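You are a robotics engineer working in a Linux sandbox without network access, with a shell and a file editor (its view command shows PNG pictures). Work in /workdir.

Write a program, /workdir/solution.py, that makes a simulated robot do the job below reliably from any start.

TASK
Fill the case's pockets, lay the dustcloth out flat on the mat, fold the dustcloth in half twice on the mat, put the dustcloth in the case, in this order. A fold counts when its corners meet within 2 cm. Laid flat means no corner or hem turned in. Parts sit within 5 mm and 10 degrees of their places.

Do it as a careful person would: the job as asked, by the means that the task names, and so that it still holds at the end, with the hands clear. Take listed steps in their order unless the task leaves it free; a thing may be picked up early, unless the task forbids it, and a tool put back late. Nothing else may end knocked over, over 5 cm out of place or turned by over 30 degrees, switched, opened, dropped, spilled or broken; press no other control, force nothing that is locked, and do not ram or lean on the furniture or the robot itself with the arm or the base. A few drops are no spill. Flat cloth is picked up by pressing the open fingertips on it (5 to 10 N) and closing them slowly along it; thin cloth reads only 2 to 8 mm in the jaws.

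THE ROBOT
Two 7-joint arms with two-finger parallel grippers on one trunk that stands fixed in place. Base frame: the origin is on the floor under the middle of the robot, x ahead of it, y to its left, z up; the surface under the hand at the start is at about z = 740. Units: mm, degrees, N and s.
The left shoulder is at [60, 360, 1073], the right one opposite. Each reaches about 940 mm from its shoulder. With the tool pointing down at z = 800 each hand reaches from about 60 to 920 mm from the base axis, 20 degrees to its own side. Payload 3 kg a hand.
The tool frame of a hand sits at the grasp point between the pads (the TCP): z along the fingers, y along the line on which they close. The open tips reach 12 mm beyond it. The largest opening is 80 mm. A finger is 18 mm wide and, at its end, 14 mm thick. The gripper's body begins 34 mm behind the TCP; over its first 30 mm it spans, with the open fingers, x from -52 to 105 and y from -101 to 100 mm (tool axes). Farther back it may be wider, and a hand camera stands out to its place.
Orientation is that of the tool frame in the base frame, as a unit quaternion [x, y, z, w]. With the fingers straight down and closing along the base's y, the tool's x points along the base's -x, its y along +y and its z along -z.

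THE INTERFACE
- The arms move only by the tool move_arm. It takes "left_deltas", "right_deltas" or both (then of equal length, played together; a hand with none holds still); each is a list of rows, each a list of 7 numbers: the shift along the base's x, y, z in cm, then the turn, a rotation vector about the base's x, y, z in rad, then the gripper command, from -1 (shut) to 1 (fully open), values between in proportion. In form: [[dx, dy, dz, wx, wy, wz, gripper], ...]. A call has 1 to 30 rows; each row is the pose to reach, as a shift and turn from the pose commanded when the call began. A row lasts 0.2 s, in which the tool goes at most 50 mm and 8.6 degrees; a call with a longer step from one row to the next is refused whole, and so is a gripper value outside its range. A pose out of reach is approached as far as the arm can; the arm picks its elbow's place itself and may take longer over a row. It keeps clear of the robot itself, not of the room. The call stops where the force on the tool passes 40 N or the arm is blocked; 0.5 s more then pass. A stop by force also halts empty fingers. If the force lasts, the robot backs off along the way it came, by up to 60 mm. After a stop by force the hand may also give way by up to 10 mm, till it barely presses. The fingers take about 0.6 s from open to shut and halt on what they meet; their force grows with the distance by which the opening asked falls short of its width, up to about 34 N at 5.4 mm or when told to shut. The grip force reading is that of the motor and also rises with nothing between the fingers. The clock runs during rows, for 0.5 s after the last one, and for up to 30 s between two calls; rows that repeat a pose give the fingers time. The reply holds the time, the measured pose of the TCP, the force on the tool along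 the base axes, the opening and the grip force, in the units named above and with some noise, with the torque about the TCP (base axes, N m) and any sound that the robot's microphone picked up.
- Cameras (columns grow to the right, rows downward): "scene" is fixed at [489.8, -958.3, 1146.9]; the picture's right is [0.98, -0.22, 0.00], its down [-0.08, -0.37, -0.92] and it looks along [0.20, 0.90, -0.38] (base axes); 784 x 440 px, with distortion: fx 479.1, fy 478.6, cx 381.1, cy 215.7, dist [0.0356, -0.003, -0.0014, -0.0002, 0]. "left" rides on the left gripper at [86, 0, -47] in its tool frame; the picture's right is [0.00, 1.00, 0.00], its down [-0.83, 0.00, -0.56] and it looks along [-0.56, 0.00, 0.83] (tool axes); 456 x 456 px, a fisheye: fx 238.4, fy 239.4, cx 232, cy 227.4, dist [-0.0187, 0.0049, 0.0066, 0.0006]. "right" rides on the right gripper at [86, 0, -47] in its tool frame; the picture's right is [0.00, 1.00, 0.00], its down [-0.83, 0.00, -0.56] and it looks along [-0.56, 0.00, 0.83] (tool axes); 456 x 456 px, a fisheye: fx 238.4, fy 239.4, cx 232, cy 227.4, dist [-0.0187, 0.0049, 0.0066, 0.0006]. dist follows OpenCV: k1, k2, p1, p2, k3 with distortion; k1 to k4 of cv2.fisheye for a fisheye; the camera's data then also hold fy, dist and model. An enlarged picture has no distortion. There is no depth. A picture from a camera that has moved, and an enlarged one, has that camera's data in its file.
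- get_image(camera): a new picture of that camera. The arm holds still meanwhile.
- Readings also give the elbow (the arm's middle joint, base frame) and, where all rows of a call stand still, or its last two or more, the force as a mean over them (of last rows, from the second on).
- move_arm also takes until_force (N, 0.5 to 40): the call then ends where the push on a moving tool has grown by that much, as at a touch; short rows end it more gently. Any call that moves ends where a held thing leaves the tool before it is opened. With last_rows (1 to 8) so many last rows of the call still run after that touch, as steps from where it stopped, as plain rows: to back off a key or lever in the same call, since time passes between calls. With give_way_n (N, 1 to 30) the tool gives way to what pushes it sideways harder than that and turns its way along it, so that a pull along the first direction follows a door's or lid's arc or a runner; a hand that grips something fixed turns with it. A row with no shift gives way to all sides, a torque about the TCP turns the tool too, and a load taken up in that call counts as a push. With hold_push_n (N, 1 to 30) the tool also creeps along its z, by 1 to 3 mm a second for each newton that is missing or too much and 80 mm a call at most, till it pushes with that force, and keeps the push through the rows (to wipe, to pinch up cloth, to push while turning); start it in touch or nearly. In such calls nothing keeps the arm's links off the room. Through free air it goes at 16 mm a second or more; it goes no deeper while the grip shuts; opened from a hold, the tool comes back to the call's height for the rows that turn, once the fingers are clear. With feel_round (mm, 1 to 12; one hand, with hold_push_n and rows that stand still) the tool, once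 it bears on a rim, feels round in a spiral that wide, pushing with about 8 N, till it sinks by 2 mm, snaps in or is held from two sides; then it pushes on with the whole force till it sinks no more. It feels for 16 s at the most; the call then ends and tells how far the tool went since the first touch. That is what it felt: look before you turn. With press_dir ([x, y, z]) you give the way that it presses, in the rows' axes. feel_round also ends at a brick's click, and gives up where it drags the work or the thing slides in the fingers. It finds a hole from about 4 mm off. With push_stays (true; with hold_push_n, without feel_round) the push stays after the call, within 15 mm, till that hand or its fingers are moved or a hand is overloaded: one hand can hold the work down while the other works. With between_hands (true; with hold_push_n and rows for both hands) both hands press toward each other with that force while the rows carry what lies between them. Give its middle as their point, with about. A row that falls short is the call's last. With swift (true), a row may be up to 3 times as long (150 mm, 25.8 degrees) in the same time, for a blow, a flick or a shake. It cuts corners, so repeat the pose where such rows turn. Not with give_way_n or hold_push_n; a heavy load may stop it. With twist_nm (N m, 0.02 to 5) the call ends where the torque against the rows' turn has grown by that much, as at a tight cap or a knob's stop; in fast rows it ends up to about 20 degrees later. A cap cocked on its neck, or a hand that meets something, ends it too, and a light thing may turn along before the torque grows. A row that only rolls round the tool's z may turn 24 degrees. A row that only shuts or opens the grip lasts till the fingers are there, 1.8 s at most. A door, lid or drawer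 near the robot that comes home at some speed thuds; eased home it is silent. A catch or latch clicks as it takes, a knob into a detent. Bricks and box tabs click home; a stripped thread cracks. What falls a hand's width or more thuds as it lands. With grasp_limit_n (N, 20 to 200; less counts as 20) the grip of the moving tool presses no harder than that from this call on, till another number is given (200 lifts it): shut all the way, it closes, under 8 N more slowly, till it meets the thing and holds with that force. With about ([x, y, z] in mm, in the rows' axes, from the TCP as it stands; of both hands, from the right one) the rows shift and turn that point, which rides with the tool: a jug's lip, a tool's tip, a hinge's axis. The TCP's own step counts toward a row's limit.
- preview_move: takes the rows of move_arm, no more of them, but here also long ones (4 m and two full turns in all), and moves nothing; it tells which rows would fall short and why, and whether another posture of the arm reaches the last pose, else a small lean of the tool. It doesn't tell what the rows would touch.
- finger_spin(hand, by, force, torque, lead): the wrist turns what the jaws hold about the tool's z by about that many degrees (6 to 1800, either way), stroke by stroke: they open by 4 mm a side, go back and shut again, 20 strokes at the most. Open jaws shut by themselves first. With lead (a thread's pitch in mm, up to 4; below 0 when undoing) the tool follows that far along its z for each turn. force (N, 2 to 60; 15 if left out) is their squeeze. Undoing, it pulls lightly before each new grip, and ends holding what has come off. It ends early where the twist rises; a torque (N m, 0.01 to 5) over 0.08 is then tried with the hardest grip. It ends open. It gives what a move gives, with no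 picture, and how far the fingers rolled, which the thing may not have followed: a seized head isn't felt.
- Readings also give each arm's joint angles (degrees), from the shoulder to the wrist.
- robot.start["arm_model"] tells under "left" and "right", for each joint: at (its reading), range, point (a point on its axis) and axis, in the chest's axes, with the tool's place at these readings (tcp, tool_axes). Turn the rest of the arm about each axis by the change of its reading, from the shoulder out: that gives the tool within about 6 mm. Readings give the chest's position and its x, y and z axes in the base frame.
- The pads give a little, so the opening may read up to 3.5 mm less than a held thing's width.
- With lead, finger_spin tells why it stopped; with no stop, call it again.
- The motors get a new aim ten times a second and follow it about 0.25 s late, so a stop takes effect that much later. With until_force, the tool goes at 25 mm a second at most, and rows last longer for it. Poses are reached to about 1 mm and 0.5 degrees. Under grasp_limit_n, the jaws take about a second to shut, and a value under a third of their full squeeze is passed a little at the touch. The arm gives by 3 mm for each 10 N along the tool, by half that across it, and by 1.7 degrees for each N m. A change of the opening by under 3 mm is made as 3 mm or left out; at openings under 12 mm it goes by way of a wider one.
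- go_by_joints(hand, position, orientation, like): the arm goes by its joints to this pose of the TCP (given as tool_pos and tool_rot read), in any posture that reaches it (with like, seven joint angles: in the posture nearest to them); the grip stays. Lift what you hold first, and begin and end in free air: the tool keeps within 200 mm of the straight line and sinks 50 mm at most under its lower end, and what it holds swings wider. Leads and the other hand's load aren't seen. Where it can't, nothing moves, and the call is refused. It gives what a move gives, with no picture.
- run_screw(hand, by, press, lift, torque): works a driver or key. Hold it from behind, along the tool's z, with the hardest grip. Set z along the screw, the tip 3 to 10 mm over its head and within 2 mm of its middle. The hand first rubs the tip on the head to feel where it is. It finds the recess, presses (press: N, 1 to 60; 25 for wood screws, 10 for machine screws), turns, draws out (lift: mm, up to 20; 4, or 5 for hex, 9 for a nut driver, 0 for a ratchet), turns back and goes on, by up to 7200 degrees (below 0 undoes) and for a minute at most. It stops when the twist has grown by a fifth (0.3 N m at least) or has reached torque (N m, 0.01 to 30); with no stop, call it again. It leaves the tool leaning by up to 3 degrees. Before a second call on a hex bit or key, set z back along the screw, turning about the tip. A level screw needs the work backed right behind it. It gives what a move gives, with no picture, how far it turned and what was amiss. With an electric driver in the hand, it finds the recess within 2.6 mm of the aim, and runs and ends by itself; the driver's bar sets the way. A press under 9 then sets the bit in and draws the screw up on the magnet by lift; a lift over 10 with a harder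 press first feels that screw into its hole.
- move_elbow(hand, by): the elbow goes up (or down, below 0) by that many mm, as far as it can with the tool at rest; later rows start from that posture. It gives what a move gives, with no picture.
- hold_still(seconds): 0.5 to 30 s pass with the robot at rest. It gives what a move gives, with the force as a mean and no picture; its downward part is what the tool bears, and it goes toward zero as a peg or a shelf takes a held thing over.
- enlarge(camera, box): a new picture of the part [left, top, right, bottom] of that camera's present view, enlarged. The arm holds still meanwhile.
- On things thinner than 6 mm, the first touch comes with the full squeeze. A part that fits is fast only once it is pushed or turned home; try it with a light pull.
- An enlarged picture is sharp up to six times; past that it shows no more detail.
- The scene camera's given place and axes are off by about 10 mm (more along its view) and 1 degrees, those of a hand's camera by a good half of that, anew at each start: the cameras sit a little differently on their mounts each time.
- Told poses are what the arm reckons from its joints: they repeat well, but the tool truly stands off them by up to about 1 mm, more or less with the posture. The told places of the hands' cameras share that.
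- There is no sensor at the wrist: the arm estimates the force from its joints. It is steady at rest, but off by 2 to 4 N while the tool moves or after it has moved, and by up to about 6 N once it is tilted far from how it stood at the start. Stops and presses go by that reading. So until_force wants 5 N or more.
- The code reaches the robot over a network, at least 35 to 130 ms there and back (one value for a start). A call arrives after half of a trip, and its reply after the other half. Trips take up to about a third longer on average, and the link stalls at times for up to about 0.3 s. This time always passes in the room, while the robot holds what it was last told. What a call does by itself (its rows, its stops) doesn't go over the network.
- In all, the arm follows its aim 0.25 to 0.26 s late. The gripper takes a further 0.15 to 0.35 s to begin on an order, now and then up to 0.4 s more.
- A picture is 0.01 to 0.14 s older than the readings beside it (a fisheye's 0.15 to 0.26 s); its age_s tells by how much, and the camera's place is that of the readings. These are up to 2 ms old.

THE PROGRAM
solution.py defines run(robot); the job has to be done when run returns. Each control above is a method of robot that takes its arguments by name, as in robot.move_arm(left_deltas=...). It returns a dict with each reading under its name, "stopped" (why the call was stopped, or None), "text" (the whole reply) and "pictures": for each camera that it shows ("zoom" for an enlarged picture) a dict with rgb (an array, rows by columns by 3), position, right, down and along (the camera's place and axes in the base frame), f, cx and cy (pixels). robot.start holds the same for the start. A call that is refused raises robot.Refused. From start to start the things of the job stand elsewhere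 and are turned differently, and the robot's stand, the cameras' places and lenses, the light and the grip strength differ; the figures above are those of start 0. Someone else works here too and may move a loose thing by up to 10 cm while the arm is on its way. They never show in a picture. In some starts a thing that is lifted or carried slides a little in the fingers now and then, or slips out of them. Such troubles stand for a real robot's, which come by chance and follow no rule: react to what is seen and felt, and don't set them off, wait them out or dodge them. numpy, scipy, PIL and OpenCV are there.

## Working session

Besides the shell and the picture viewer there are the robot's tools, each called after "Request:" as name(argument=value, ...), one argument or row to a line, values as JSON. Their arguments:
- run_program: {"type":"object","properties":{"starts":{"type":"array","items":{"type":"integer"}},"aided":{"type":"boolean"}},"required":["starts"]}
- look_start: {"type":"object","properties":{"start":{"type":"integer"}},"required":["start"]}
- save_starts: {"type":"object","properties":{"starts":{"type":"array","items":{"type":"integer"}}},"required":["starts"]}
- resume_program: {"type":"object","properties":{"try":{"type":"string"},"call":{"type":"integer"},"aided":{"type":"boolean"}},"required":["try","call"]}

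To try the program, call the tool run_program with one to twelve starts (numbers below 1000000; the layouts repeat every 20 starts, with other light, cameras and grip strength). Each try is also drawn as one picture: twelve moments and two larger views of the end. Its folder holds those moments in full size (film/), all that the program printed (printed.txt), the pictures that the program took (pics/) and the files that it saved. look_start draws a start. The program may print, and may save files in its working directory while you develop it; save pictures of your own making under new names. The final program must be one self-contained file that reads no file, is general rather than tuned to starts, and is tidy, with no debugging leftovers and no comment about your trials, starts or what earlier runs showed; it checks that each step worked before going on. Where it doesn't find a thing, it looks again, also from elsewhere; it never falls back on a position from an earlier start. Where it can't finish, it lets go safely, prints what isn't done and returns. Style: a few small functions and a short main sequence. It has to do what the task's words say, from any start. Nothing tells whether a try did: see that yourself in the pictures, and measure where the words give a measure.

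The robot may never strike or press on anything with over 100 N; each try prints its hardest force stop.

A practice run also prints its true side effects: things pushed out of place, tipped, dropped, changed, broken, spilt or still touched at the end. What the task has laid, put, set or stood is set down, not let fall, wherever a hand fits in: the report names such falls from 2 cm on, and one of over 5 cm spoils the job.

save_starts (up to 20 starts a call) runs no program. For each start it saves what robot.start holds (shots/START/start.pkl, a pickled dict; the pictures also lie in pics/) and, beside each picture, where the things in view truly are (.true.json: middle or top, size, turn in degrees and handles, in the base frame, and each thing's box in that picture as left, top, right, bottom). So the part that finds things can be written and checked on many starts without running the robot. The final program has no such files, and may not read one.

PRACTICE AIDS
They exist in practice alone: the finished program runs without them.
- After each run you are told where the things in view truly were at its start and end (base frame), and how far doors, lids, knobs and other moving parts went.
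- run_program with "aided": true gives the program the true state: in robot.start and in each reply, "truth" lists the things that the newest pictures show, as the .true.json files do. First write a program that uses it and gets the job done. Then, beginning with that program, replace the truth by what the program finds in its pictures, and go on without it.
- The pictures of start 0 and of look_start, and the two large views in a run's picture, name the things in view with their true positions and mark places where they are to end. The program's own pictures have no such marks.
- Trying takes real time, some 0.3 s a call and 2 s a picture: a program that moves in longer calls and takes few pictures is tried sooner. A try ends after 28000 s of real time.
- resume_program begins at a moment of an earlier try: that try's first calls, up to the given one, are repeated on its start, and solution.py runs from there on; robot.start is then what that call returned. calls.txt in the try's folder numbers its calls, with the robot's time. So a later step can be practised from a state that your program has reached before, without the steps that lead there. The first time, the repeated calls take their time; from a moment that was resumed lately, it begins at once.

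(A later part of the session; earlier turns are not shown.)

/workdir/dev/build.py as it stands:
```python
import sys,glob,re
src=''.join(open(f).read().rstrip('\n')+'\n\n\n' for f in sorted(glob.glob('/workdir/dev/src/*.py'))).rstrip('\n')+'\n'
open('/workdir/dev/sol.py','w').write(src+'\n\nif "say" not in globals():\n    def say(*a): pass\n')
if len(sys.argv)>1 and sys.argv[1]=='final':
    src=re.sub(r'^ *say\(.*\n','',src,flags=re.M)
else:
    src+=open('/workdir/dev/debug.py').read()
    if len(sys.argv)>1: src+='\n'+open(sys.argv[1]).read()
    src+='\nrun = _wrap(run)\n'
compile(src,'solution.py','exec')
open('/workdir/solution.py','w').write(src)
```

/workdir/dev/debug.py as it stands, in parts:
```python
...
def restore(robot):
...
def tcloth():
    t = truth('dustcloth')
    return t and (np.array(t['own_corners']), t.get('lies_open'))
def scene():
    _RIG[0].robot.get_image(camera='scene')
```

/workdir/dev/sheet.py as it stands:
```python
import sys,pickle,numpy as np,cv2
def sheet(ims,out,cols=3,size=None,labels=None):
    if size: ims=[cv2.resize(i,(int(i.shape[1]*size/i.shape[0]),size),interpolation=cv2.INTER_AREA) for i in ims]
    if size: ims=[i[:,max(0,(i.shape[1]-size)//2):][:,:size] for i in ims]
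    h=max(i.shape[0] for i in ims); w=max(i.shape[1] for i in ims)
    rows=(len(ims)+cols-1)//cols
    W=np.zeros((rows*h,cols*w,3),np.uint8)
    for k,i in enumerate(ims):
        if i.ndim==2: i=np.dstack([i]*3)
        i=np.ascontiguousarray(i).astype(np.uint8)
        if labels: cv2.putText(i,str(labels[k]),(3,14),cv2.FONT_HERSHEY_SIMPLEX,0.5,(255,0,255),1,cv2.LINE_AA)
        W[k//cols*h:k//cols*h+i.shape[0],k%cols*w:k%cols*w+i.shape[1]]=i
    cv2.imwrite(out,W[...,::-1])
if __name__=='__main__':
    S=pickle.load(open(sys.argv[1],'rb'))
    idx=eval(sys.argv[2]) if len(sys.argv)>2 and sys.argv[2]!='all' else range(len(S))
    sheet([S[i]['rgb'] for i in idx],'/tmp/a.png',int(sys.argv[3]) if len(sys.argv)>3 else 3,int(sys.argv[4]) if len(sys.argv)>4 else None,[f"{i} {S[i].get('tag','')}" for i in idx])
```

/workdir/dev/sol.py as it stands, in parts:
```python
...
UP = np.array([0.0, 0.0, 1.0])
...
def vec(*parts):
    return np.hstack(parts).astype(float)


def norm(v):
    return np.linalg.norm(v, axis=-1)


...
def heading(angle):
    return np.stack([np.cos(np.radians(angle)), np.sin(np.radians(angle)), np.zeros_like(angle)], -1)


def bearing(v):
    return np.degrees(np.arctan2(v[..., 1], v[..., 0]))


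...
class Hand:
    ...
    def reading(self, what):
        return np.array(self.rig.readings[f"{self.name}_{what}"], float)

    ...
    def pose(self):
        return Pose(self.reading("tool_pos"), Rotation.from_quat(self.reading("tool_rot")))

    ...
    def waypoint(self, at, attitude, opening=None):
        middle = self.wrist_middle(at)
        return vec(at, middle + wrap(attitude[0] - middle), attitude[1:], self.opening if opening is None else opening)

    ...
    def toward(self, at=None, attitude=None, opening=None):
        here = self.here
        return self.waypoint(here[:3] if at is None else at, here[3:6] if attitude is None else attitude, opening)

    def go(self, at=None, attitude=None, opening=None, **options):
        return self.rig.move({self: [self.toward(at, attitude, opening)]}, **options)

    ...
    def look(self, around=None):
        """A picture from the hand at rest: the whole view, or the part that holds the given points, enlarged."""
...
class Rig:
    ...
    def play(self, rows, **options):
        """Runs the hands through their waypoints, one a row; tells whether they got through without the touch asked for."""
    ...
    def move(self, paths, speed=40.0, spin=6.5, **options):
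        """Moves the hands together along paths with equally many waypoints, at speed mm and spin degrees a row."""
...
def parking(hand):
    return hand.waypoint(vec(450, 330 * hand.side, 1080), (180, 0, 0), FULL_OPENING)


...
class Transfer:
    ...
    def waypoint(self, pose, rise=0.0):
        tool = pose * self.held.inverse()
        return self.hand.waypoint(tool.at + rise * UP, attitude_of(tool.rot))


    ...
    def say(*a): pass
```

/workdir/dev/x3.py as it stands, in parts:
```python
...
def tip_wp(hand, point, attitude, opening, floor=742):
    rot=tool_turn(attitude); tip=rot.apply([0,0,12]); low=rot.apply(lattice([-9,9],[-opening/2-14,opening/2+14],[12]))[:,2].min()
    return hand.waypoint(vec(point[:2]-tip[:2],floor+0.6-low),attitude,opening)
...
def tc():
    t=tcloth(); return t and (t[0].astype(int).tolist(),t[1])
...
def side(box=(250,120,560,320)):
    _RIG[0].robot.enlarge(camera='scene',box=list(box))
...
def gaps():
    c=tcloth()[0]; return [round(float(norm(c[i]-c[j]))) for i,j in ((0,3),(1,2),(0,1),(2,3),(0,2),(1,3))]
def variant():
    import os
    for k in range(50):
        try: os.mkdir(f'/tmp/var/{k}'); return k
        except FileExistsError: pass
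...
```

```bash
cd /workdir; cat dev/src/40_parts.py; cat dev/xp.py; cat dev/debug.py; cat dev/x2.py
```

```text
# ---------------------------------------------------------------- filling the pockets

@dataclass
class Transfer:
    """How a hand takes a part and where it lets go: held is the part's pose in the tool frame."""
    hand: Hand
    held: Pose
    target: Pose
    width: float

    @property
    def opening(self):
        return min(self.width + 22, FULL_OPENING)

    def waypoint(self, pose, rise=0.0):
        tool = pose * self.held.inverse()
        return self.hand.waypoint(tool.at + rise * UP, attitude_of(tool.rot))


def grips(part, pose):
    at = pose(part.grip_height * UP)
    if is_upright(pose):
        facings, leans = pose.yaw + np.arange(0, 360, 15 if part.is_round else 90), (20, 30, 10, 0, 40)
    else:
        at[2] = max(at[2] + 3, pose(part.body)[:, 2].min() + 18)
        facings, leans = bearing(pose.rot.apply(-UP)) + np.array([0, 180]), (45, -20, 25, 0)
    return [Pose(at, tool_turn((facing, lean, 0))) for lean in leans for facing in facings]


def seat_depth(part):
    return 35 if part is DRIVER else POCKET_DEPTH


def seats(bench, part):
    pocket = bench.pocket(part)
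    return [pocket * Pose(-seat_depth(part) * UP, turn(yaw)) for yaw in range(0, 360, 15 if part.is_round else 180)]


def plan_transfer(bench, hand, part, pose, targets, may_drop=0.0):
    """The handiest way to take the part to one of the target poses without touching anything else, or None."""
    def strain(tool):
        facing, lean, _ = attitude_of(tool.rot)
        return abs(wrap(facing - bearing(tool.at - hand.shoulder) - 15 * hand.side)) / 3 + abs(lean - 20)

    def possible(tool, opening, slack):
        return hand.reaches(tool.at, attitude_of(tool.rot)) and bench.overlap(heights, tool(hand_points(opening))) <= slack

    for margin in (15, 6):
        heights = bench.heights(margin, without=part)
        for grip in sorted(grips(part, pose), key=strain):
            held = grip.inverse() * pose
            transfer = Transfer(hand, held, None, np.ptp(held(part.body)[:, 1]))
            if possible(grip, transfer.opening, 0):
                for transfer.target in sorted(targets, key=lambda target: strain(target * held.inverse())):
                    if possible(transfer.target * held.inverse(), min(transfer.width + 12, FULL_OPENING), may_drop):
                        return transfer
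    return None


def plan_filling(bench, part, pose):
    return plan_transfer(bench, bench.rig.right, part, pose, seats(bench, part), 15 if part is DRIVER else 8)


def plan_shift(bench, part):
    """A move of the part to a free spot on the mat from which it can be put in its pocket."""
    pose, heights = bench.parts[part], bench.heights(24, without=part)
    spots = bench.mat(lattice(range(-140, 60, 30), range(-170, 150, 30), [0]))
    for spot in sorted(spots, key=lambda spot: norm(spot - pose.at) + norm(spot - bench.rig.right.shoulder)):
        for way in (-30, -140, 170) if not is_upright(pose) else (0,):
            rot = turn(way - bearing(pose.rot.apply(-UP))) if not is_upright(pose) else turn(-pose.yaw)
            target = Pose(spot, rot) * Pose(-vec(pose(part.body).mean(0)[:2], pose(part.body)[:, 2].min()), turn(0)) * pose
            if bench.overlap(heights, target(part.body)) < 2 and plan_filling(bench, part, target):
                yaws = range(0, 360, 30) if part.is_round and is_upright(pose) else (0,)
                for hand in bench.rig.hands[::-1]:
                    transfer = plan_transfer(bench, hand, part, pose, [target * Pose(0 * UP, turn(yaw)) for yaw in yaws])
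                    if transfer:
                        return transfer
    return None


def over(hand, point, attitude):
    """The waypoint that has the camera straight above a point."""
    attitude = attitude[0], max(attitude[1], 10), 0
    return hand.waypoint(point + 150 * UP - tool_turn(attitude).apply(LENS), attitude)


def surroundings(points, margin=14):
    return np.vstack([points + margin * way for way in COMPASS[::9]])


def case_in_view(bench, view):
    return filled_hull(view.rgb.shape, view.pixels(bench.case(lattice(range(-175, 176, 25), (-125, 125), (0, 46)))))


def locate_parts(bench, parts):
    """Looks for the parts on and around the mat, from further places as long as any is missing."""
    missing = list(parts)
    for shift in ((-40, 0), (-110, 130), (-110, -130), (60, 130), (60, -130)):
        view = survey(bench, bench.rig.right, bench.mat.at + vec(shift, 0))
        for part in list(missing):
            pose = find_part(view, part, bench.mat.at[2], hidden=case_in_view(bench, view))
            if pose and view.clear(pose(part.body)).all():
                bench.parts[part] = pose
                missing.remove(part)
        if not missing:
            break
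    for part in missing:
        bench.parts.pop(part, None)


def locate_pocket(bench, part, attitude, load=np.zeros((0, 3))):
    """Looks straight down into the part's pocket and puts the case's known place right by it."""
    hand = bench.rig.right
    for _ in range(3):
        expected = bench.pocket(part)
        bench.travel(hand, over(hand, expected.at, attitude), load, without=part if len(load) else None)
        pocket = find_pocket(hand.look(surroundings(expected(part.pocket), 20)), part, expected)
        if pocket:
            bench.case = Pose(pocket.at, pocket.rot) * Pose(-vec(part.pocket_at, CASE_SIZE[2]), turn(0))
            if norm(pocket.at - expected.at) < 8:
                return True
        else:
            bench.travel(hand, hand.gazing(bench.case.at + [60, 0, 0], 380, attitude), load)
            bench.case = find_case(hand.look()) or bench.case
    return False


def holds(transfer):
    return transfer.width - 8 < transfer.hand.reading("width") < transfer.width + 3


def take(bench, part, transfer):
    """Looks at the part from straight above and grips it. Tells whether it is in the hand."""
    hand, pose = transfer.hand, bench.parts[part]
    floor = pose(part.body)[:, 2].min()
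    bench.travel(hand, over(hand, pose(part.shape.mean(0)), transfer.waypoint(pose)[3:6]))
    seen = find_part(hand.look(surroundings(pose(part.body))), part, floor, near=pose(part.shape.mean(0)))
    if not seen or norm(seen.at - pose.at) > 12:
        return False
    if is_upright(pose):
        seen.rot = turn(pose.yaw + (0 if part.is_round else wrap(seen.yaw - pose.yaw, 180)))
    else:
        seen.rot = turn(wrap(bearing(seen.rot.apply(UP)) - bearing(pose.rot.apply(UP)))) * pose.rot
    bench.parts[part], grip = seen, transfer.waypoint(seen)
    say("take", part.name, seen.at, truth(part.name) and truth(part.name)["centre"], grip)
    bench.travel(hand, vec(grip[:6], transfer.opening))
    if hand.go(grip[:3], grip[3:6], until_force=12) and hand.go(grip[:3], grip[3:6]):
        bench.rig.play({hand: [hand.toward(opening=0)] * 3})
        transfer.held = hand.pose.inverse() * seen
        say("gripped", hand.reading("width"), transfer.width, hand.pose.at - grip[:3], hand.reading("contact_force"))
        transfer.held.at[1] -= transfer.held(part.shape.mean(0))[1]
        if holds(transfer):
            hand.look()
            return True
    let_go(transfer, transfer.opening)
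    return False


def let_go(transfer, opening=None):
    hand = transfer.hand
    opening = opening or min(transfer.width + 12, FULL_OPENING)
    hand.rig.move({hand: [hand.toward(opening=opening)] * 3 + [hand.toward(hand.pose.at + 45 * UP, opening=opening)]}, speed=20)


def set_down(bench, part, transfer):
    hand, goal = transfer.hand, transfer.waypoint(transfer.target, -1)
    bench.travel(hand, goal, transfer.held(part.body), without=part)
    if holds(transfer):
        hand.go(goal[:3], goal[3:6], until_force=6)
    let_go(transfer)
    bench.parts[part] = transfer.target


def insert(bench, part, transfer):
    """Lowers the held part into its pocket, feeling for it if it meets the rim, and lets go."""
    hand, rig, load = transfer.hand, bench.rig, transfer.held(part.body)
    yaw = transfer.target.yaw - bench.case.yaw
    if part is not DRIVER and not locate_pocket(bench, part, transfer.waypoint(transfer.target)[3:6], load):
        return False
    seat = bench.pocket(part) * Pose(-seat_depth(part) * UP, turn(yaw))
    above, goal = transfer.waypoint(seat, seat_depth(part) + 5), transfer.waypoint(seat)
    goal[2] += max(bench.overlap(bench.heights(6, part), (seat * transfer.held.inverse())(hand_points(transfer.width + 12))), 0)
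    bench.travel(hand, above, load, without=part)
    rig.move({hand: [above] * 2}, speed=10)
    hand.look()
    if not holds(transfer):
        return False
    hand.go(above[:3], above[3:6])
    hand.go(goal[:3], goal[3:6], until_force=8)
    depth = bench.foam_z - (hand.pose * transfer.held).at[2]
    say("insert", part.name, "depth", depth, "aimed", seat_depth(part) - (goal[2] - transfer.waypoint(seat)[2]), hand.pose.at - goal[:3], hand.reading("contact_force"), goal)
    if depth < 3.5:
        rig.play({hand: [hand.toward()] * 2}, hold_push_n=8, feel_round=5, press_dir=[0, 0, -1])
        say("felt", hand.pose.at - goal[:3], rig.readings["text"][:200])
        hand.go(vec(hand.pose.at[:2], goal[2]), until_force=8)
        depth = bench.foam_z - (hand.pose * transfer.held).at[2]
    if depth < 3.5:
        return False
    let_go(transfer)
    bench.parts[part] = seat
    return True


def fill_pocket(bench, part, loose):
    for _ in range(6):
        locate_parts(bench, loose)
        if part not in bench.parts:
            continue
        filling = plan_filling(bench, part, bench.parts[part])
        transfer = filling or plan_shift(bench, part)
        say("plan", part.name, bool(filling), transfer and transfer.hand.name, transfer and transfer.waypoint(bench.parts[part]), transfer and transfer.waypoint(transfer.target))
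        if transfer is None:
            return False
        if filling and part is DRIVER and not locate_pocket(bench, part, (-10, 25, 0)):
            continue
        if transfer.hand is bench.rig.left:
            bench.travel(bench.rig.right, parking(bench.rig.right))
        try:
            if take(bench, part, transfer):
                if filling and insert(bench, part, transfer):
                    return True
                transfer.target = bench.parts[part] if filling else transfer.target
                set_down(bench, part, transfer)
        except Mishap as mishap:
            say("mishap", mishap)
            if holds(transfer):
                transfer.target = bench.parts[part]
                set_down(bench, part, transfer)
            else:
                let_go(transfer)
        if transfer.hand is bench.rig.left:
            bench.travel(bench.rig.left, parking(bench.rig.left))
    return False


def fill_pockets(bench):
    bench.travel(bench.rig.left, parking(bench.rig.left))
    loose = list(PARTS)
    for part in 2 * PARTS:
        if part in loose and fill_pocket(bench, part, loose):
            loose.remove(part)
    if loose:
        raise Trouble("not in its pocket: " + ", ".join(part.name for part in loose))
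MAX_CALLS, MAX_REAL = 200, 700
def tipped(attitude, angle, way=0.0):
    return attitude_of(Rotation.from_rotvec(np.radians(angle)*heading(way-90.0))*tool_turn(attitude))
def tip_wp(hand, point, attitude, opening, floor=742):
    rot=tool_turn(attitude); tip=rot.apply([0,0,12]); low=rot.apply(lattice([-9,9],[-opening/2-14,opening/2+14],[12]))[:,2].min()
    return hand.waypoint(vec(point[:2]-tip[:2],floor+0.6-low),attitude,opening)
def pinch(hand, point, attitude, opening=30, press=2.0, rows=10, push=7, floor=742, last=0):
    rig=hand.rig; h=hand
    w=tip_wp(hand,point,attitude,opening,floor)
    far=norm(h.pose.at[:2]-w[:2])>10
    rig.move({h:[vec(w[:2],max(h.pose.at[2],w[2]+(60 if far else 12)),w[3:]),w+vec(0,0,12,0,0,0,0)]})
    h.go(w[:3]-4*UP,w[3:6],until_force=5,speed=1.5); z=h.pose.at[2]
    h.go(h.pose.at-press*UP,speed=0.7); f=h.reading('contact_force')[2]; t=rig.readings['time']
    try: rig.play({h:[h.toward(h.pose.at+vec(0.05*(k%2+1),0,0),opening=o) for k,o in enumerate([*np.linspace(opening,last,rows),0,0,0])]},**(dict(hold_push_n=push,press_dir=[0,0,-1]) if push else {}))
    except Mishap: say('MISHAP')
    t=rig.readings['time']-t; z1=h.pose.at[2]; f1=h.reading('contact_force')[2]; h.go(h.pose.at+8*UP,speed=4)
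    say('pinch',h.name,point[:2],vec(attitude),(opening,press,rows,push,last),'touch',z-w[2],f,'end',z1-w[2],f1,'dt',t,'WIDTH',h.reading('width'))
    return h.reading('width')>0.6
def tc():
    t=tcloth(); return t and (t[0].astype(int).tolist(),t[1])
def top(rig,z=380):
    L,R=rig.hands
    rig.move({h:[h.toward(h.pose.at+60*UP)] for h in rig.hands})
    rig.move({R:[R.gazing(vec(730,-40,742),z,(0,20,0))],L:[L.waypoint(vec(500,330,1050),(90,0,0))]}); v=R.look(vec(730,-40,742)+block(340,420,0)); say(tc()); return v
def release(rig,hands,away=None,opening=30):
    rig.move({h:[h.toward(opening=opening)]*2+[h.toward(h.pose.at+40*UP+(away[h] if away else 0),opening=opening)] for h in hands},speed=10)
def side(box=(250,120,560,320)):
    _RIG[0].robot.enlarge(camera='scene',box=list(box))
def touch(hand, point, attitude, opening, floor=742, press=0.0):
    w=tip_wp(hand,point,attitude,opening,floor)
    hand.rig.move({hand:[vec(w[:2],max(hand.pose.at[2],w[2]+60),w[3:]),w+vec(0,0,10,0,0,0,0)]})
    hand.go(w[:3]-4*UP,w[3:6],until_force=5,speed=1.5)
    return hand.pose.at[2]-w[2]
def lean_for(hand, point, facing):
    for lean in range(0,50,5):
        a=tipped((facing,0,0),lean,bearing(point-hand.shoulder))
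        if hand.overreach(vec(point[:2],800),a)<-5: break
    return a

def both_up(rig):
    rig.move({h:[h.toward(vec(h.pose.at[:2],max(h.pose.at[2],900))),h.waypoint(vec(650,-50+200*h.side,900),(60*h.side,0,0))] for h in rig.hands})
def lean0(hand, point, facing):
    for lean in range(0,50,3):
        if hand.overreach(vec(point[:2],790),(facing,lean,0))<0: break
    return (facing,lean,0)
def hem_pinch(h, corner, along, inward, facing=None, opening=30, side=8, inset=8, lean=None, **k):
    p=vec(corner[:2],742)+heading(float(along))*(opening/2+side)+heading(float(inward))*inset
    f=inward+180 if facing is None else facing
    a=lean0(h,p,f) if lean is None else (f,lean,0)
    return pinch(h,p,a,opening,rows=int(opening/3.7),**k)
def unpinch(rig,hands,opening=34,slide=None,push=4):
    rows={h:[h.toward()]*3+[h.toward(h.pose.at+(slide[h]*k/8 if slide else 0)+vec(0.05*(k%2),0,0),opening=opening*k/8) for k in range(1,9)] for h in hands}
    try: rig.play({h:r+[r[-1]]*2 for h,r in rows.items()},hold_push_n=push,press_dir=[0,0,-1])
    except Mishap as m: say(m)
    say('unpinched',*[vec(h.pose.at,h.reading('contact_force'),h.reading('width')) for h in hands])
def tpinch(h, p, a, opening, rows=10, push=7, twist=0, undo=True, pic=False):
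    rig=h.rig; w=tip_wp(h,p,a,opening)
    rig.move({h:[vec(w[:2],max(h.pose.at[2],w[2]+25),w[3:]),w+vec(0,0,6,0,0,0,0)]})
    t0=rig.readings['time']
    try:
        rig.play({h:[w+vec(0,0,z,0,0,0,0) for z in (4,2.5,1,0,-0.5)]})
        f0=h.reading('contact_force')[2]
        for n in range(4):
            op=min(opening,h.reading('width'))
            try:
                rig.play({h:[h.toward(opening=op)]*(3 if n==0 else 0)+[h.toward(h.pose.at+vec(0.05*(k%2+1),0,0),opening=o) for o,k in zip([*np.arange(op,0,-opening/rows),0,0],range(99))]},hold_push_n=push,press_dir=[0,0,-1]); break
            except Mishap as m:
                if 'left the tool' not in str(m): raise
    except Mishap: say('MISHAP'); f0=0
    f1=h.reading('contact_force')[2]; z=h.pose.at[2]; t=rig.readings['time']-t0; w0=h.reading('width')
    try: h.go(h.pose.at+14*UP,speed=5)
    except Mishap: pass
    wd=h.reading('width')
    say('pinch',h.name,p[:2],vec(a),'open',opening,'rows',rows,'push',push,'twist',twist,'f',f0,f1,'z',z-w[2],'dt',t,'WIDTH',w0,wd)
    if pic: h.look()
    if undo and wd>0.6:
        h.go(vec(h.pose.at[:2],z+1),speed=5); unpinch(rig,[h],opening+4); h.go(h.pose.at+10*UP,speed=5)
    return wd>0.6
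def hem(h, corner, along, inward, facing=None, side=7, inset=7, lean=None):
    for op,push in ((44,9),(52,10),(60,10)):
        p=vec(corner[:2],742)+heading(float(along))*(op/2+side)+heading(float(inward))*inset
        f=inward+180 if facing is None else facing
        a=lean0(h,p,f) if lean is None else (f,lean,0)
        p=p+heading(float(f))*9*np.sign(a[1])*(abs(a[1])>5)*0.5
        h.rig.move({h:[h.toward(vec(p[:2],max(790,h.pose.at[2])),a,op)]})
        if tpinch(h,p,a,op,op//4,push,undo=False): return True
    raise Trouble('no pinch')
def spread(rig, most=60, force=5):
    L,R=rig.hands; d=unit(L.pose.at-R.pose.at)
    rig.move({h:[h.toward(h.pose.at+h.side*d*most)] for h in rig.hands},speed=2,until_force=force)
    rig.rest(0.5); say('spread',norm(L.pose.at-R.pose.at),L.reading('contact_force'),R.reading('contact_force'))
    return norm(L.pose.at-R.pose.at)
def gaps():
    c=tcloth()[0]; return [round(float(norm(c[i]-c[j]))) for i,j in ((0,3),(1,2),(0,1),(2,3),(0,2),(1,3))]
def variant():
    import os
    for k in range(50):
        try: os.mkdir(f'/tmp/var/{k}'); return k
        except FileExistsError: pass


# ======== DEV RECORDER
import pickle as _pk, time as _time
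def _log(*a):
    with open('log.txt', 'a') as f: print(*a, file=f)
MAX_CALLS, MAX_REAL, VERBOSE = 900, 1500, 70
class _Rec:
    def __init__(s, robot):
        s._r = robot; s.start = robot.start; s.Refused = robot.Refused; s.shots = []; s.last = robot.start; s.n = 0; s.count = 0; s.t0 = _time.time(); s.tag = ''; s.truth = robot.start.get('truth')
    def __getattr__(s, name):
        f = getattr(s._r, name)
        def g(**k):
            if s.count > MAX_CALLS or _time.time() - s.t0 > MAX_REAL: raise SystemExit('dev limit')
            s.count += 1
            r = f(**k); s.n += 1
            if 'left_tool_pos' in r: s.last = r
            if r.get('truth'): s.truth = r['truth']
            if r.get('stopped') and 'as was asked' not in r['stopped']: _log('   [stop]', s.n, r['stopped'][:int(VERBOSE)], r.get('left_contact_force'), r.get('right_contact_force'))
            if 'sound' in r.get('text', '') or 'short' in r.get('text', ''): _log('   [text]', s.n, [l[:10]+l[-75:] for l in r['text'].split('\n') if 'sound' in l or 'short' in l])
            for c, p in r.get('pictures', {}).items():
                p = dict(p); p['cam'] = k.get('camera'); p['tag'] = f'c{s.n} {s.tag}'; p['truth'] = r.get('truth'); p['call'] = s.n
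                p['read'] = {a: b for a, b in s.last.items() if a not in ('pictures', 'text', 'arm_model', 'truth')}
                p['mount'] = getattr(_RIG[0], k.get('camera'), None).mount.copy() if _RIG and k.get('camera') in ('left', 'right') else None
                s.shots.append(p)
            return r
        return g
_RIG = []
_rig_init = Rig.__init__
def _init(self, robot):
    _rig_init(self, robot); _RIG[:] = [self]
Rig.__init__ = _init
def say(*a):
    r = _RIG[0].robot
    _log(f"[{r.n} t{r.last['time']}]", *[np.round(x, 1) if isinstance(x, (np.ndarray, float)) else x for x in a])
def truth(name):
    for t in _RIG[0].robot.truth or []:
        if t['name'] == name: return t
np.set_printoptions(suppress=True, linewidth=200)
def _wrap(fn):
    def run(robot):
        rec = _Rec(robot); t0 = _time.time()
        try: fn(rec)
        finally:
            _pk.dump(rec.shots, open('shots.pkl', 'wb')); _log('real', round(_time.time() - t0), 'cpu', round(_time.process_time()))
    return run
import glob as _glob
def checkpoint(bench, name='cp', **extra):
    rig = bench.rig; rig.rest(0.5); r = rig.robot
    state = dict(time=r.last['time'], pos=vec(r.last['left_tool_pos'], r.last['right_tool_pos']), call=r.n, lens={c: dict(p) for c, p in r.start['pictures'].items()},
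                 hands={h.name: (h.mount, h.grey, h.opening) for h in rig.hands}, mat=(bench.mat.at, bench.mat.rot.as_quat()), case=(bench.case.at, bench.case.rot.as_quat()),
                 parts={p.name: (q.at, q.rot.as_quat()) for p, q in bench.parts.items()}, extra=extra)
    _pk.dump(state, open(f'{name}_{r.n}.pkl', 'wb')); say('CHECKPOINT', name, r.n)
def restore(robot):
    best = None
    for f in _glob.glob('/workdir/runs/*/cp*.pkl'):
        s = _pk.load(open(f, 'rb'))
        d = abs(s['time'] - robot.start['time']) + norm(s['pos'] - vec(robot.start['left_tool_pos'], robot.start['right_tool_pos']))
        if best is None or d < best[0]: best = d, s, f
    d, s, f = best; _log('restored', f, d)
    robot.start = dict(robot.start, pictures=s['lens']); robot.n = s['call']
    bench = Bench(Rig(robot)); P = lambda a: Pose(a[0], Rotation.from_quat(a[1]))
    for h in bench.rig.hands: h.mount, h.grey, h.opening = s['hands'][h.name]
    bench.mat, bench.case = P(s['mat']), P(s['case'])
    bench.parts = {p: P(s['parts'][p.name]) for p in PARTS if p.name in s['parts']}
    bench.extra = s['extra']
    return bench
def tcloth():
    t = truth('dustcloth')
    return t and (np.array(t['own_corners']), t.get('lies_open'))
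def scene():
    _RIG[0].robot.get_image(camera='scene')
def run(robot):
    bench=Bench(Rig(robot))
    first_look(bench); say(bench.mat.at,bench.case.at,bench.case.yaw)
    calibrate(bench)
    checkpoint(bench,'cpa')
    try: fill_pockets(bench)
    except Trouble as e: say(e)
    survey(bench,bench.rig.right,bench.case.at+[80,0,0],250)
    bench.travel(bench.rig.right,parking(bench.rig.right))
    checkpoint(bench,'cpb')
```

```bash
cd /workdir
ls runs | tail -12; cat runs/037_start4/log.txt | cut -c1-220 | tail -20; python3 - <<'E'
import pickle
s=pickle.load(open('/workdir/runs/037_start4/shots.pkl','rb'))
for t in s[-1]['truth']:
    if 'cloth' in t['name']: print(t)
E
cat dev/plan.py dev/multi.py dev/last.sh; tail -20 dev/x3.py; ls runs/037_start4
```

```text
030_start4
031_start4
032_start4
033_start4
034_start4
035_start4
036_start4
037_start4
038_start4
039_start4
040_start4
041_start4
restored /workdir/runs/036_start4/cpx_471.pkl 0.4358898943540915
[477 t823.9] pinch left [715. 122.] [92.3  0.   0. ] open 44 rows 11 push 9 twist 0 f 8.1 8.3 z 1.1 dt 8.4 WIDTH 0.0 0.0
[482 t838.4] pinch left [719.  122.2] [92.3  0.   0. ] open 52 rows 13 push 10 twist 0 f 3.6 9.6 z 1.0 dt 10.9 WIDTH 3.3 2.0
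[487 t849.2] pinch right [ 730.7 -208.5] [272.3   6.    0. ] open 44 rows 11 push 9 twist 0 f 4.0 9.4 z 1.1 dt 5.5 WIDTH 2.0 2.0
[493 t858.0] spread 337.2 [ 0.1 -2.2 -0.4] [-0.1  1.6  0.1]
[495 t859.6] ([[788, 145, 773], [786, -203, 770], [796, -205, 772], [799, 141, 774]], 0.07) [12, 10, 348, 346, 350, 344]
[496 t860.7] CHECKPOINT cpx 496
[498 t865.6] ([[759, 147, 743], [762, -206, 743], [760, -207, 750], [756, 143, 751]], 0.48) [9, 7, 353, 350, 354, 349]
[505 t876.7] ([[759, 147, 743], [762, -206, 743], [759, -207, 750], [756, 143, 751]], 0.51)
[505 t876.7] [9, 8, 353, 350, 354, 349]
[506 t877.9] CHECKPOINT cpx 506
[513 t897.9] pinch right [686.  -30.8] [0. 0. 0.] open 44 rows 11 push 9 twist 0 f 4.8 9.3 z 1.7 dt 7.4 WIDTH 1.7 1.7
[520 t906.4] ([[682, 83, 743], [733, -160, 743], [737, -43, 768], [746, -25, 767]], 0.19) [128, 120, 248, 20, 140, 138]
[525 t917.2] CHECKPOINT cpx 525
real 166 cpu 2
{'name': 'dustcloth', 'centre': [689.0, -36.0, 823.0], 'corners': [[722.0, -169.0, 744.0], [733.0, -160.0, 743.0], [682.0, 83.0, 743.0], [601.0, 28.0, 763.0]], 'top_z': 946.0, 'own_corners': [[682.0, 83.0, 743.0], [733.0, -160.0, 743.0], [737.0, -43.0, 768.0], [746.0, -24.0, 767.0]], 'lies_open': 0.19}
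import sys,pickle,glob; sys.path.insert(0,'/workdir/dev')
from sol import *
from sheet import sheet
import os; os.system("rm -f /tmp/a.png")
d=sys.argv[1] if sys.argv[1]!='-' else sorted(glob.glob('/workdir/runs/*'))[-1]
S=pickle.load(open(d+'/shots.pkl','rb'))
idx=eval(sys.argv[2]); cell=float(sys.argv[3]) if len(sys.argv)>3 else 0.6
c=eval(sys.argv[5]) if len(sys.argv)>5 else (735,-40,190,220)
ims=[]
for i in idx:
    p=S[i]; v=View(p,p['mount']); plan=Plan(vec(c[0],c[1],743),c[2],c[3],cell); im=v.sample(plan.points)
    for t in p['truth'] or []:
        if t['name']=='dustcloth':
            for k,q in enumerate(t['own_corners']): cv2.circle(im,tuple(int(a) for a in plan.pixels(q)),4,[(255,0,0),(0,0,255)][k%2],1)
    ims.append(im)
sheet(ims,'/tmp/a.png',int(sys.argv[4]) if len(sys.argv)>4 else 2,None,[f"{i} {S[i]['tag']}" for i in idx])
import sys,pickle,glob,os; sys.path.insert(0,'/workdir/dev')
from sheet import sheet
os.system('rm -f /tmp/a.png')
ims=[];lab=[]
for d in sorted(glob.glob('/workdir/runs/*'))[-int(sys.argv[1]):]:
    print(d); os.system(f'head -40 {d}/log.txt | cut -c1-220')
    S=pickle.load(open(d+'/shots.pkl','rb'))
    for i in (eval(sys.argv[2]) if sys.argv[2]!='all' else range(len(S))):
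        if -len(S)<=i<len(S): ims.append(S[i]['rgb']); lab.append(d[14:]+' '+S[i]['tag'])
sheet(ims,'/tmp/a.png',int(sys.argv[3]),int(sys.argv[4]),lab)
#!/bin/bash
# usage: last.sh "[idx]" cols size  -> log of the newest run and contact sheet /tmp/a.png
cd /workdir; d=$(ls -d runs/* | tail -1); echo $d; head -${N:-60} $d/log.txt | cut -c1-240; rm -f /tmp/a.png; [ -n "$1" ] && python3 dev/sheet.py $d/shots.pkl "$1" ${2:-4} ${3:-400}; true
        try: os.mkdir(f'/tmp/var/{k}'); return k
        except FileExistsError: pass
VERBOSE=100
def run(robot):
    bench=restore(robot); rig=bench.rig; L,R=rig.hands
    rig.move({L:[parking(L)]}); c=tcloth()[0]
    y=c.mean(0)[1]
    say(touch(R,vec(640,y,743),(-90,0,0),80))
    p0=R.pose.at; centre=vec(687,y,p0[2])
    path=[R.waypoint(centre+vec(48,-20,0)*k/9+turn(10*k).apply(p0-centre),(-90+10*k,0,0)) for k in range(1,10)]
    rig.move({R:path},speed=8,spin=3,hold_push_n=4,press_dir=[0,0,-1]); say(tc(),gaps()); side((250,110,510,370))
    rig.move({R:[R.toward(R.pose.at+[-68,0,0])]},speed=8,hold_push_n=4,press_dir=[0,0,-1]); say(tc(),gaps())
    top(rig); side((200,110,460,370))
    rig.move({L:[parking(L)],R:[R.waypoint(vec(520,-100,950),(-90,0,0))]})
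    checkpoint(bench,'cpx')
    for f in (-90,90):
      for ang in (65,80):
        a=tipped((f,0,0),ang); w=R.waypoint(vec(510,-50,720),a)
        r=robot.preview_move(right_deltas=[vec((w[:3]-R.pose.at)/10,(tool_turn(a)*R.pose.rot.inv()).as_rotvec(),1).tolist()])
        say(f,ang,a,r['text'][:300])
calls.txt
cpx_496.pkl
cpx_506.pkl
cpx_525.pkl
film
film.png
log.txt
pics
printed.txt
shots.pkl
solution.py
```

```bash
cd /workdir; python3 - <<'E'
import pickle
s=pickle.load(open('/workdir/runs/037_start4/shots.pkl','rb'))
for i,p in enumerate(s): print(i,p['tag'],p['cam'],p['rgb'].shape)
E
python3 dev/sheet.py runs/037_start4/shots.pkl "[0,1,2,3]" 2 700
```

```text
0 c489  left (456, 456, 3)
1 c490  right (456, 456, 3)
2 c495  scene (443, 784, 3)
3 c498  scene (443, 784, 3)
4 c500  left (456, 456, 3)
5 c505  right (456, 456, 3)
6 c515  right (456, 456, 3)
7 c517  scene (443, 784, 3)
8 c520  scene (443, 784, 3)
9 c524  left (456, 456, 3)
```

View /tmp/a.png

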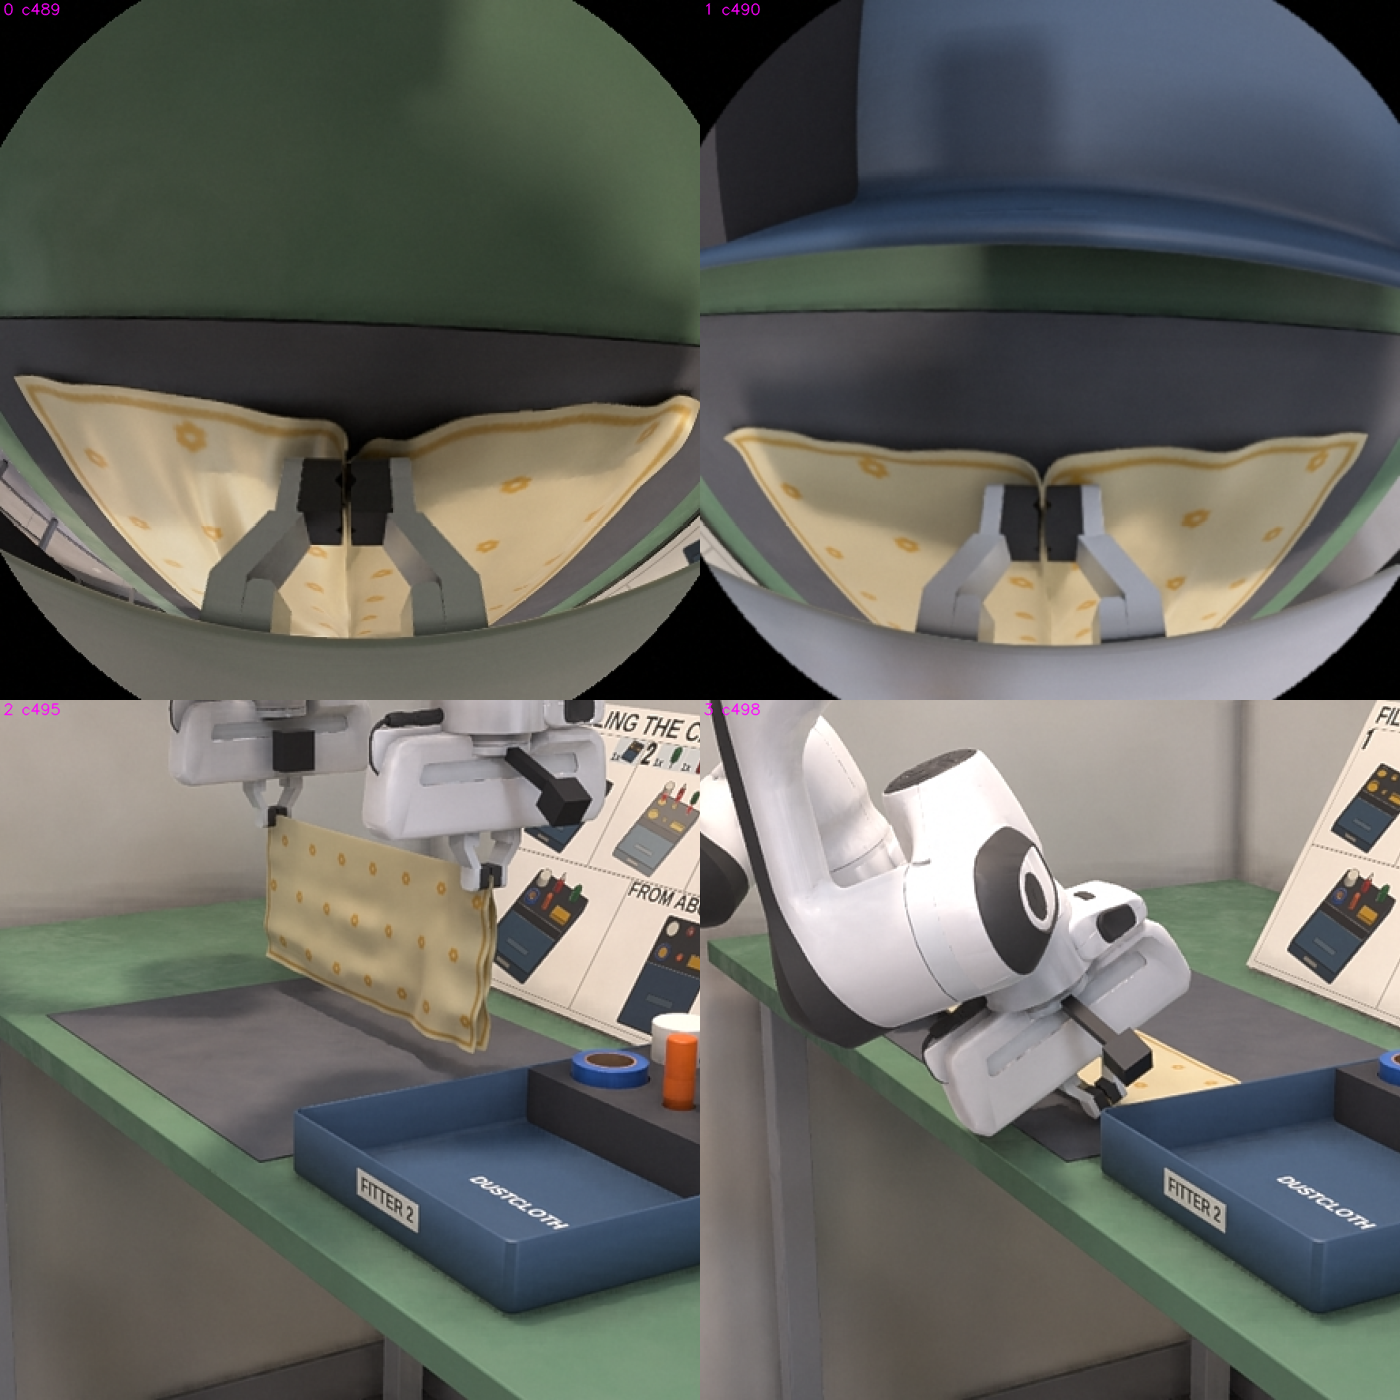

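```bash
cd /workdir; cat >> dev/xp.py <<'E'
def close_on(h, opening, rows=11, push=9):
    rig=h.rig; t0=rig.readings['time']
    try:
        for n in range(4):
            op=min(opening,h.reading('width'))
            try:
                rig.play({h:[h.toward(opening=op)]*(3 if n==0 else 0)+[h.toward(h.pose.at+vec(0.05*(k%2+1),0,0),opening=o) for o,k in zip([*np.arange(op,0,-opening/rows),0,0],range(99))]},**(dict(hold_push_n=push,press_dir=[0,0,-1]) if push else {})); break
            except Mishap as m:
                if 'left the tool' not in str(m): raise
    except Mishap as m: say('MISHAP',m)
    w0=h.reading('width'); z=h.pose.at[2]
    try: h.go(h.pose.at+14*UP,speed=5)
    except Mishap: pass
    say('closed',h.name,'z',z,'dt',rig.readings['time']-t0,'WIDTH',w0,h.reading('width'))
    return h.reading('width')>0.6
E
cat dev/xp.py > dev/x3.py; cat >> dev/x3.py <<'E'
def run(robot):
    bench=restore(robot); rig=bench.rig; L,R=rig.hands; v=variant(); say('variant',v)
    rig.move({L:[L.waypoint(vec(640,250,860),(90,40,0))]}); c=tcloth()[0]
    X,Y=760.5,-30
    if v==0:   # shove the top layer back, then pinch the lower
        a=(0,0,0); w=tip_wp(R,vec(X+14,Y,0),a,44)
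        rig.move({R:[w+vec(0,0,40,0,0,0,0),w+vec(0,0,3,0,0,0,0)]})
        R.go(w[:3]+[-20,0,3],speed=3); R.look()
        R.go(R.pose.at-3.5*UP,speed=1.2); close_on(R,44)
    if v==1:   # across the hem, outer finger on the mat
        a=(-90,0,0); w=tip_wp(R,vec(X-19,Y,0),a,44)
        rig.move({R:[w+vec(0,0,40,0,0,0,0),w+vec(0,0,6,0,0,0,0)]})
        R.go(w[:3]-0.5*UP,speed=1.2); R.look(); close_on(R,44)
    if v==2:   # drag the top layer back first
        a=(0,0,0); w=tip_wp(R,vec(X-25,Y,0),a,44)
        rig.move({R:[w+vec(0,0,40,0,0,0,0),w+vec(0,0,6,0,0,0,0)]})
        R.go(w[:3]+0.5*UP,speed=1.2); rig.move({R:[R.toward(R.pose.at+[-18,0,0])]},speed=3,hold_push_n=4,press_dir=[0,0,-1])
        R.go(R.pose.at+25*UP); R.look(); say(tc(),gaps())
        w=tip_wp(R,vec(X-5,Y,0),a,44)
        rig.move({R:[w+vec(0,0,25,0,0,0,0),w+vec(0,0,6,0,0,0,0)]})
        R.go(w[:3]-0.5*UP,speed=1.2); R.look(); close_on(R,44)
    R.look(); R.go(R.pose.at+[-10,0,70],speed=15); R.look(); L.look(); side((280,150,480,350)); say(tc(),gaps())
E
python3 dev/build.py dev/x3.py; rm -rf /tmp/var; mkdir /tmp/var
```

```text
(no output)
```

Request:
resume_program(
  try="037_start4",
  call=506,
  aided=true,
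)

```text
start 4: the program crashed; ended at 881 s after 2 calls; force stops 0; side effects: none; picture: runs/042_start4/film.png
truly, at the start (base frame, mm): grease pot middle [625.0, 47.0, 763.0], turned 94.0 degrees; thread lock bottle middle [718.0, 119.0, 782.0], turned 86.0 degrees; tape roll middle [808.0, -160.0, 754.0], turned -58.0 degrees; wax stick middle [802.0, 55.0, 773.0], turned -166.0 degrees; bit box middle [664.0, -173.0, 756.0], turned 96.0 degrees; short screwdriver middle [761.0, -34.0, 756.0], turned -142.0 degrees; dustcloth middle [804.0, 258.0, 764.0], its own corners [[733.0, 298.0, 741.0], [778.0, 188.0, 740.0], [819.0, 167.0, 741.0], [877.0, 369.0, 743.0]], 24% lying open; mat top [745.0, -50.0, 742.0], turned -90.0 degrees; case top [676.0, -410.0, 744.0], turned -90.0 degrees
truly, at the end (base frame, mm): grease pot middle [888.0, -325.0, 793.0], turned 45.0 degrees; thread lock bottle middle [894.0, -399.0, 812.0], turned 52.0 degrees; tape roll middle [814.0, -332.0, 784.0], turned -87.0 degrees; wax stick middle [814.0, -404.0, 803.0], turned 169.0 degrees; bit box middle [812.0, -482.0, 786.0], turned 90.0 degrees; short screwdriver middle [891.0, -480.0, 794.0], turned 135.0 degrees; dustcloth middle [693.0, -33.0, 743.0], its own corners [[759.0, 147.0, 743.0], [762.0, -206.0, 743.0], [759.0, -207.0, 750.0], [756.0, 143.0, 751.0]], 51% lying open; mat top [745.0, -50.0, 742.0], turned -90.0 degrees; case top [676.0, -410.0, 744.0], turned -90.0 degrees; leaflet middle [1067.0, -87.0, 873.0], turned -91.0 degrees
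Traceback (most recent call last):
  File "solution.py", line 925, in run
    try: fn(rec)
         ~~^^^^^
  File "solution.py", line 1076, in run
    rig.move({R:[w+vec(0,0,40,0,0,0,0),w+vec(0,0,3,0,0,0,0)]})
    ~~~~~~~~^^^^^^^^^^^^^^^^^^^^^^^^^^^^^^^^^^^^^^^^^^^^^^^^^^
  File "solution.py", line 347, in move
    raise Mishap("a pose was out of reach")
<run_path>.Mishap: a pose was out of reach
```

Request:
resume_program(
  try="037_start4",
  call=506,
  aided=true,
)

```text
start 4: the program crashed; ended at 881 s after 2 calls; force stops 0; side effects: none; picture: runs/043_start4/film.png
truly, at the start (base frame, mm): grease pot middle [625.0, 47.0, 763.0], turned 94.0 degrees; thread lock bottle middle [718.0, 119.0, 782.0], turned 86.0 degrees; tape roll middle [808.0, -160.0, 754.0], turned -58.0 degrees; wax stick middle [802.0, 55.0, 773.0], turned -166.0 degrees; bit box middle [664.0, -173.0, 756.0], turned 96.0 degrees; short screwdriver middle [761.0, -34.0, 756.0], turned -142.0 degrees; dustcloth middle [804.0, 258.0, 764.0], its own corners [[733.0, 298.0, 741.0], [778.0, 188.0, 740.0], [819.0, 167.0, 741.0], [877.0, 369.0, 743.0]], 24% lying open; mat top [745.0, -50.0, 742.0], turned -90.0 degrees; case top [676.0, -410.0, 744.0], turned -90.0 degrees
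truly, at the end (base frame, mm): grease pot middle [888.0, -325.0, 793.0], turned 45.0 degrees; thread lock bottle middle [894.0, -399.0, 812.0], turned 52.0 degrees; tape roll middle [814.0, -332.0, 784.0], turned -87.0 degrees; wax stick middle [814.0, -404.0, 803.0], turned 169.0 degrees; bit box middle [812.0, -482.0, 786.0], turned 90.0 degrees; short screwdriver middle [891.0, -480.0, 794.0], turned 135.0 degrees; dustcloth middle [693.0, -33.0, 743.0], its own corners [[759.0, 147.0, 743.0], [762.0, -206.0, 743.0], [759.0, -207.0, 750.0], [756.0, 143.0, 751.0]], 51% lying open; mat top [745.0, -50.0, 742.0], turned -90.0 degrees; case top [676.0, -410.0, 744.0], turned -90.0 degrees; leaflet middle [1067.0, -87.0, 873.0], turned -91.0 degrees
Traceback (most recent call last):
  File "solution.py", line 925, in run
    try: fn(rec)
         ~~^^^^^
  File "solution.py", line 1081, in run
    rig.move({R:[w+vec(0,0,40,0,0,0,0),w+vec(0,0,6,0,0,0,0)]})
    ~~~~~~~~^^^^^^^^^^^^^^^^^^^^^^^^^^^^^^^^^^^^^^^^^^^^^^^^^^
  File "solution.py", line 347, in move
    raise Mishap("a pose was out of reach")
<run_path>.Mishap: a pose was out of reach
```

Request:
resume_program(
  try="037_start4",
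  call=506,
  aided=true,
)

```text
start 4: the program crashed; ended at 881 s after 2 calls; force stops 0; side effects: none; picture: runs/044_start4/film.png
truly, at the start (base frame, mm): grease pot middle [625.0, 47.0, 763.0], turned 94.0 degrees; thread lock bottle middle [718.0, 119.0, 782.0], turned 86.0 degrees; tape roll middle [808.0, -160.0, 754.0], turned -58.0 degrees; wax stick middle [802.0, 55.0, 773.0], turned -166.0 degrees; bit box middle [664.0, -173.0, 756.0], turned 96.0 degrees; short screwdriver middle [761.0, -34.0, 756.0], turned -142.0 degrees; dustcloth middle [804.0, 258.0, 764.0], its own corners [[733.0, 298.0, 741.0], [778.0, 188.0, 740.0], [819.0, 167.0, 741.0], [877.0, 369.0, 743.0]], 24% lying open; mat top [745.0, -50.0, 742.0], turned -90.0 degrees; case top [676.0, -410.0, 744.0], turned -90.0 degrees
truly, at the end (base frame, mm): grease pot middle [888.0, -325.0, 793.0], turned 45.0 degrees; thread lock bottle middle [894.0, -399.0, 812.0], turned 52.0 degrees; tape roll middle [814.0, -332.0, 784.0], turned -87.0 degrees; wax stick middle [814.0, -404.0, 803.0], turned 169.0 degrees; bit box middle [812.0, -482.0, 786.0], turned 90.0 degrees; short screwdriver middle [891.0, -480.0, 794.0], turned 135.0 degrees; dustcloth middle [693.0, -33.0, 743.0], its own corners [[759.0, 147.0, 743.0], [762.0, -206.0, 743.0], [759.0, -207.0, 750.0], [756.0, 143.0, 751.0]], 51% lying open; mat top [745.0, -50.0, 742.0], turned -90.0 degrees; case top [676.0, -410.0, 744.0], turned -90.0 degrees; leaflet middle [1067.0, -87.0, 873.0], turned -91.0 degrees
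Traceback (most recent call last):
  File "solution.py", line 925, in run
    try: fn(rec)
         ~~^^^^^
  File "solution.py", line 1085, in run
    rig.move({R:[w+vec(0,0,40,0,0,0,0),w+vec(0,0,6,0,0,0,0)]})
    ~~~~~~~~^^^^^^^^^^^^^^^^^^^^^^^^^^^^^^^^^^^^^^^^^^^^^^^^^^
  File "solution.py", line 347, in move
    raise Mishap("a pose was out of reach")
<run_path>.Mishap: a pose was out of reach
```

```bash
cd /workdir; python3 dev/multi.py 3 "[-5,-4,-3,-2,-1]" 5 380
```

```text
restored /workdir/runs/037_start4/cpx_506.pkl 0.5099019513593304
[506 t877.9] variant 0
   [text] 508 ['right hand(row 1: the arm would meet the other arm; short by 28.0 mm and 2.0 degrees)']
real 2 cpu 1
restored /workdir/runs/037_start4/cpx_506.pkl 0.5099019513593304
[506 t877.9] variant 1
   [text] 508 ['right hand (row 1: the arm would meet the other arm; short by 8.0 mm and 3.0 degrees)']
real 2 cpu 1
restored /workdir/runs/037_start4/cpx_506.pkl 0.5099019513593304
[506 t877.9] variant 2
   [text] 508 ['right hand(row 1: the arm would meet the other arm; short by 28.0 mm and 2.0 degrees)']
real 2 cpu 1
/workdir/runs/042_start4
/workdir/runs/043_start4
/workdir/runs/044_start4Traceback (most recent call last):
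  File "/workdir/dev/multi.py", line 10, in <module>
    sheet(ims,'/tmp/a.png',int(sys.argv[3]),int(sys.argv[4]),lab)
    ~~~~~^^^^^^^^^^^^^^^^^^^^^^^^^^^^^^^^^^^^^^^^^^^^^^^^^^^^^^^^
  File "/workdir/dev/sheet.py", line 5, in sheet
    h=max(i.shape[0] for i in ims); w=max(i.shape[1] for i in ims)
ValueError: max() iterable argument is empty
```

View /tmp/a.png

```text
The path /tmp/a.png does not exist. Please provide a valid path.
```

```bash
cd /workdir; python3 - <<'E'
s=open('dev/x3.py').read()
s=s.replace("rig.move({L:[L.waypoint(vec(640,250,860),(90,40,0))]})","rig.move({L:[parking(L)]})").replace("R.look(); L.look(); side","R.look(); side")
s=s.replace("    X,Y=760.5,-30\n","""    X,Y=760.5,-30
    if v==3:
        for ang in (0,30,60,90):
          for far in (R,L):
            if ang==90 and far is L: continue
            near=L if far is R else R
            d=heading(float(ang*far.side))
            for lean in (0,15):
                rig.move({L:[L.waypoint(vec(600,250,900),(90,0,0))],R:[R.waypoint(vec(600,-300,900),(-90,0,0))]})
                try:
                    rig.move({far:[far.waypoint(vec(680,-30,900)+d*65,(bearing(d),-lean,0))]})
                    rig.move({near:[near.waypoint(vec(680,-30,900)-d*65+[0,200*near.side,0],(bearing(-d),-lean,0))]})
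                    rig.move({near:[near.waypoint(vec(680,-30,900)-d*65,(bearing(-d),-lean,0))]},speed=20)
                    say('OK',ang,far.name,lean)
                except Mishap as m: say('no',ang,far.name,lean,L.pose.at,R.pose.at,norm(L.pose.at-R.pose.at))
                if lean==0: scene()
                try: rig.move({near:[near.toward(near.pose.at+[0,150*near.side,0])]})
                except Mishap: pass
        return
""")
open('dev/x3.py','w').write(s)
E
python3 dev/build.py dev/x3.py; rm -rf /tmp/var; mkdir /tmp/var
```

```text
(no output)
```

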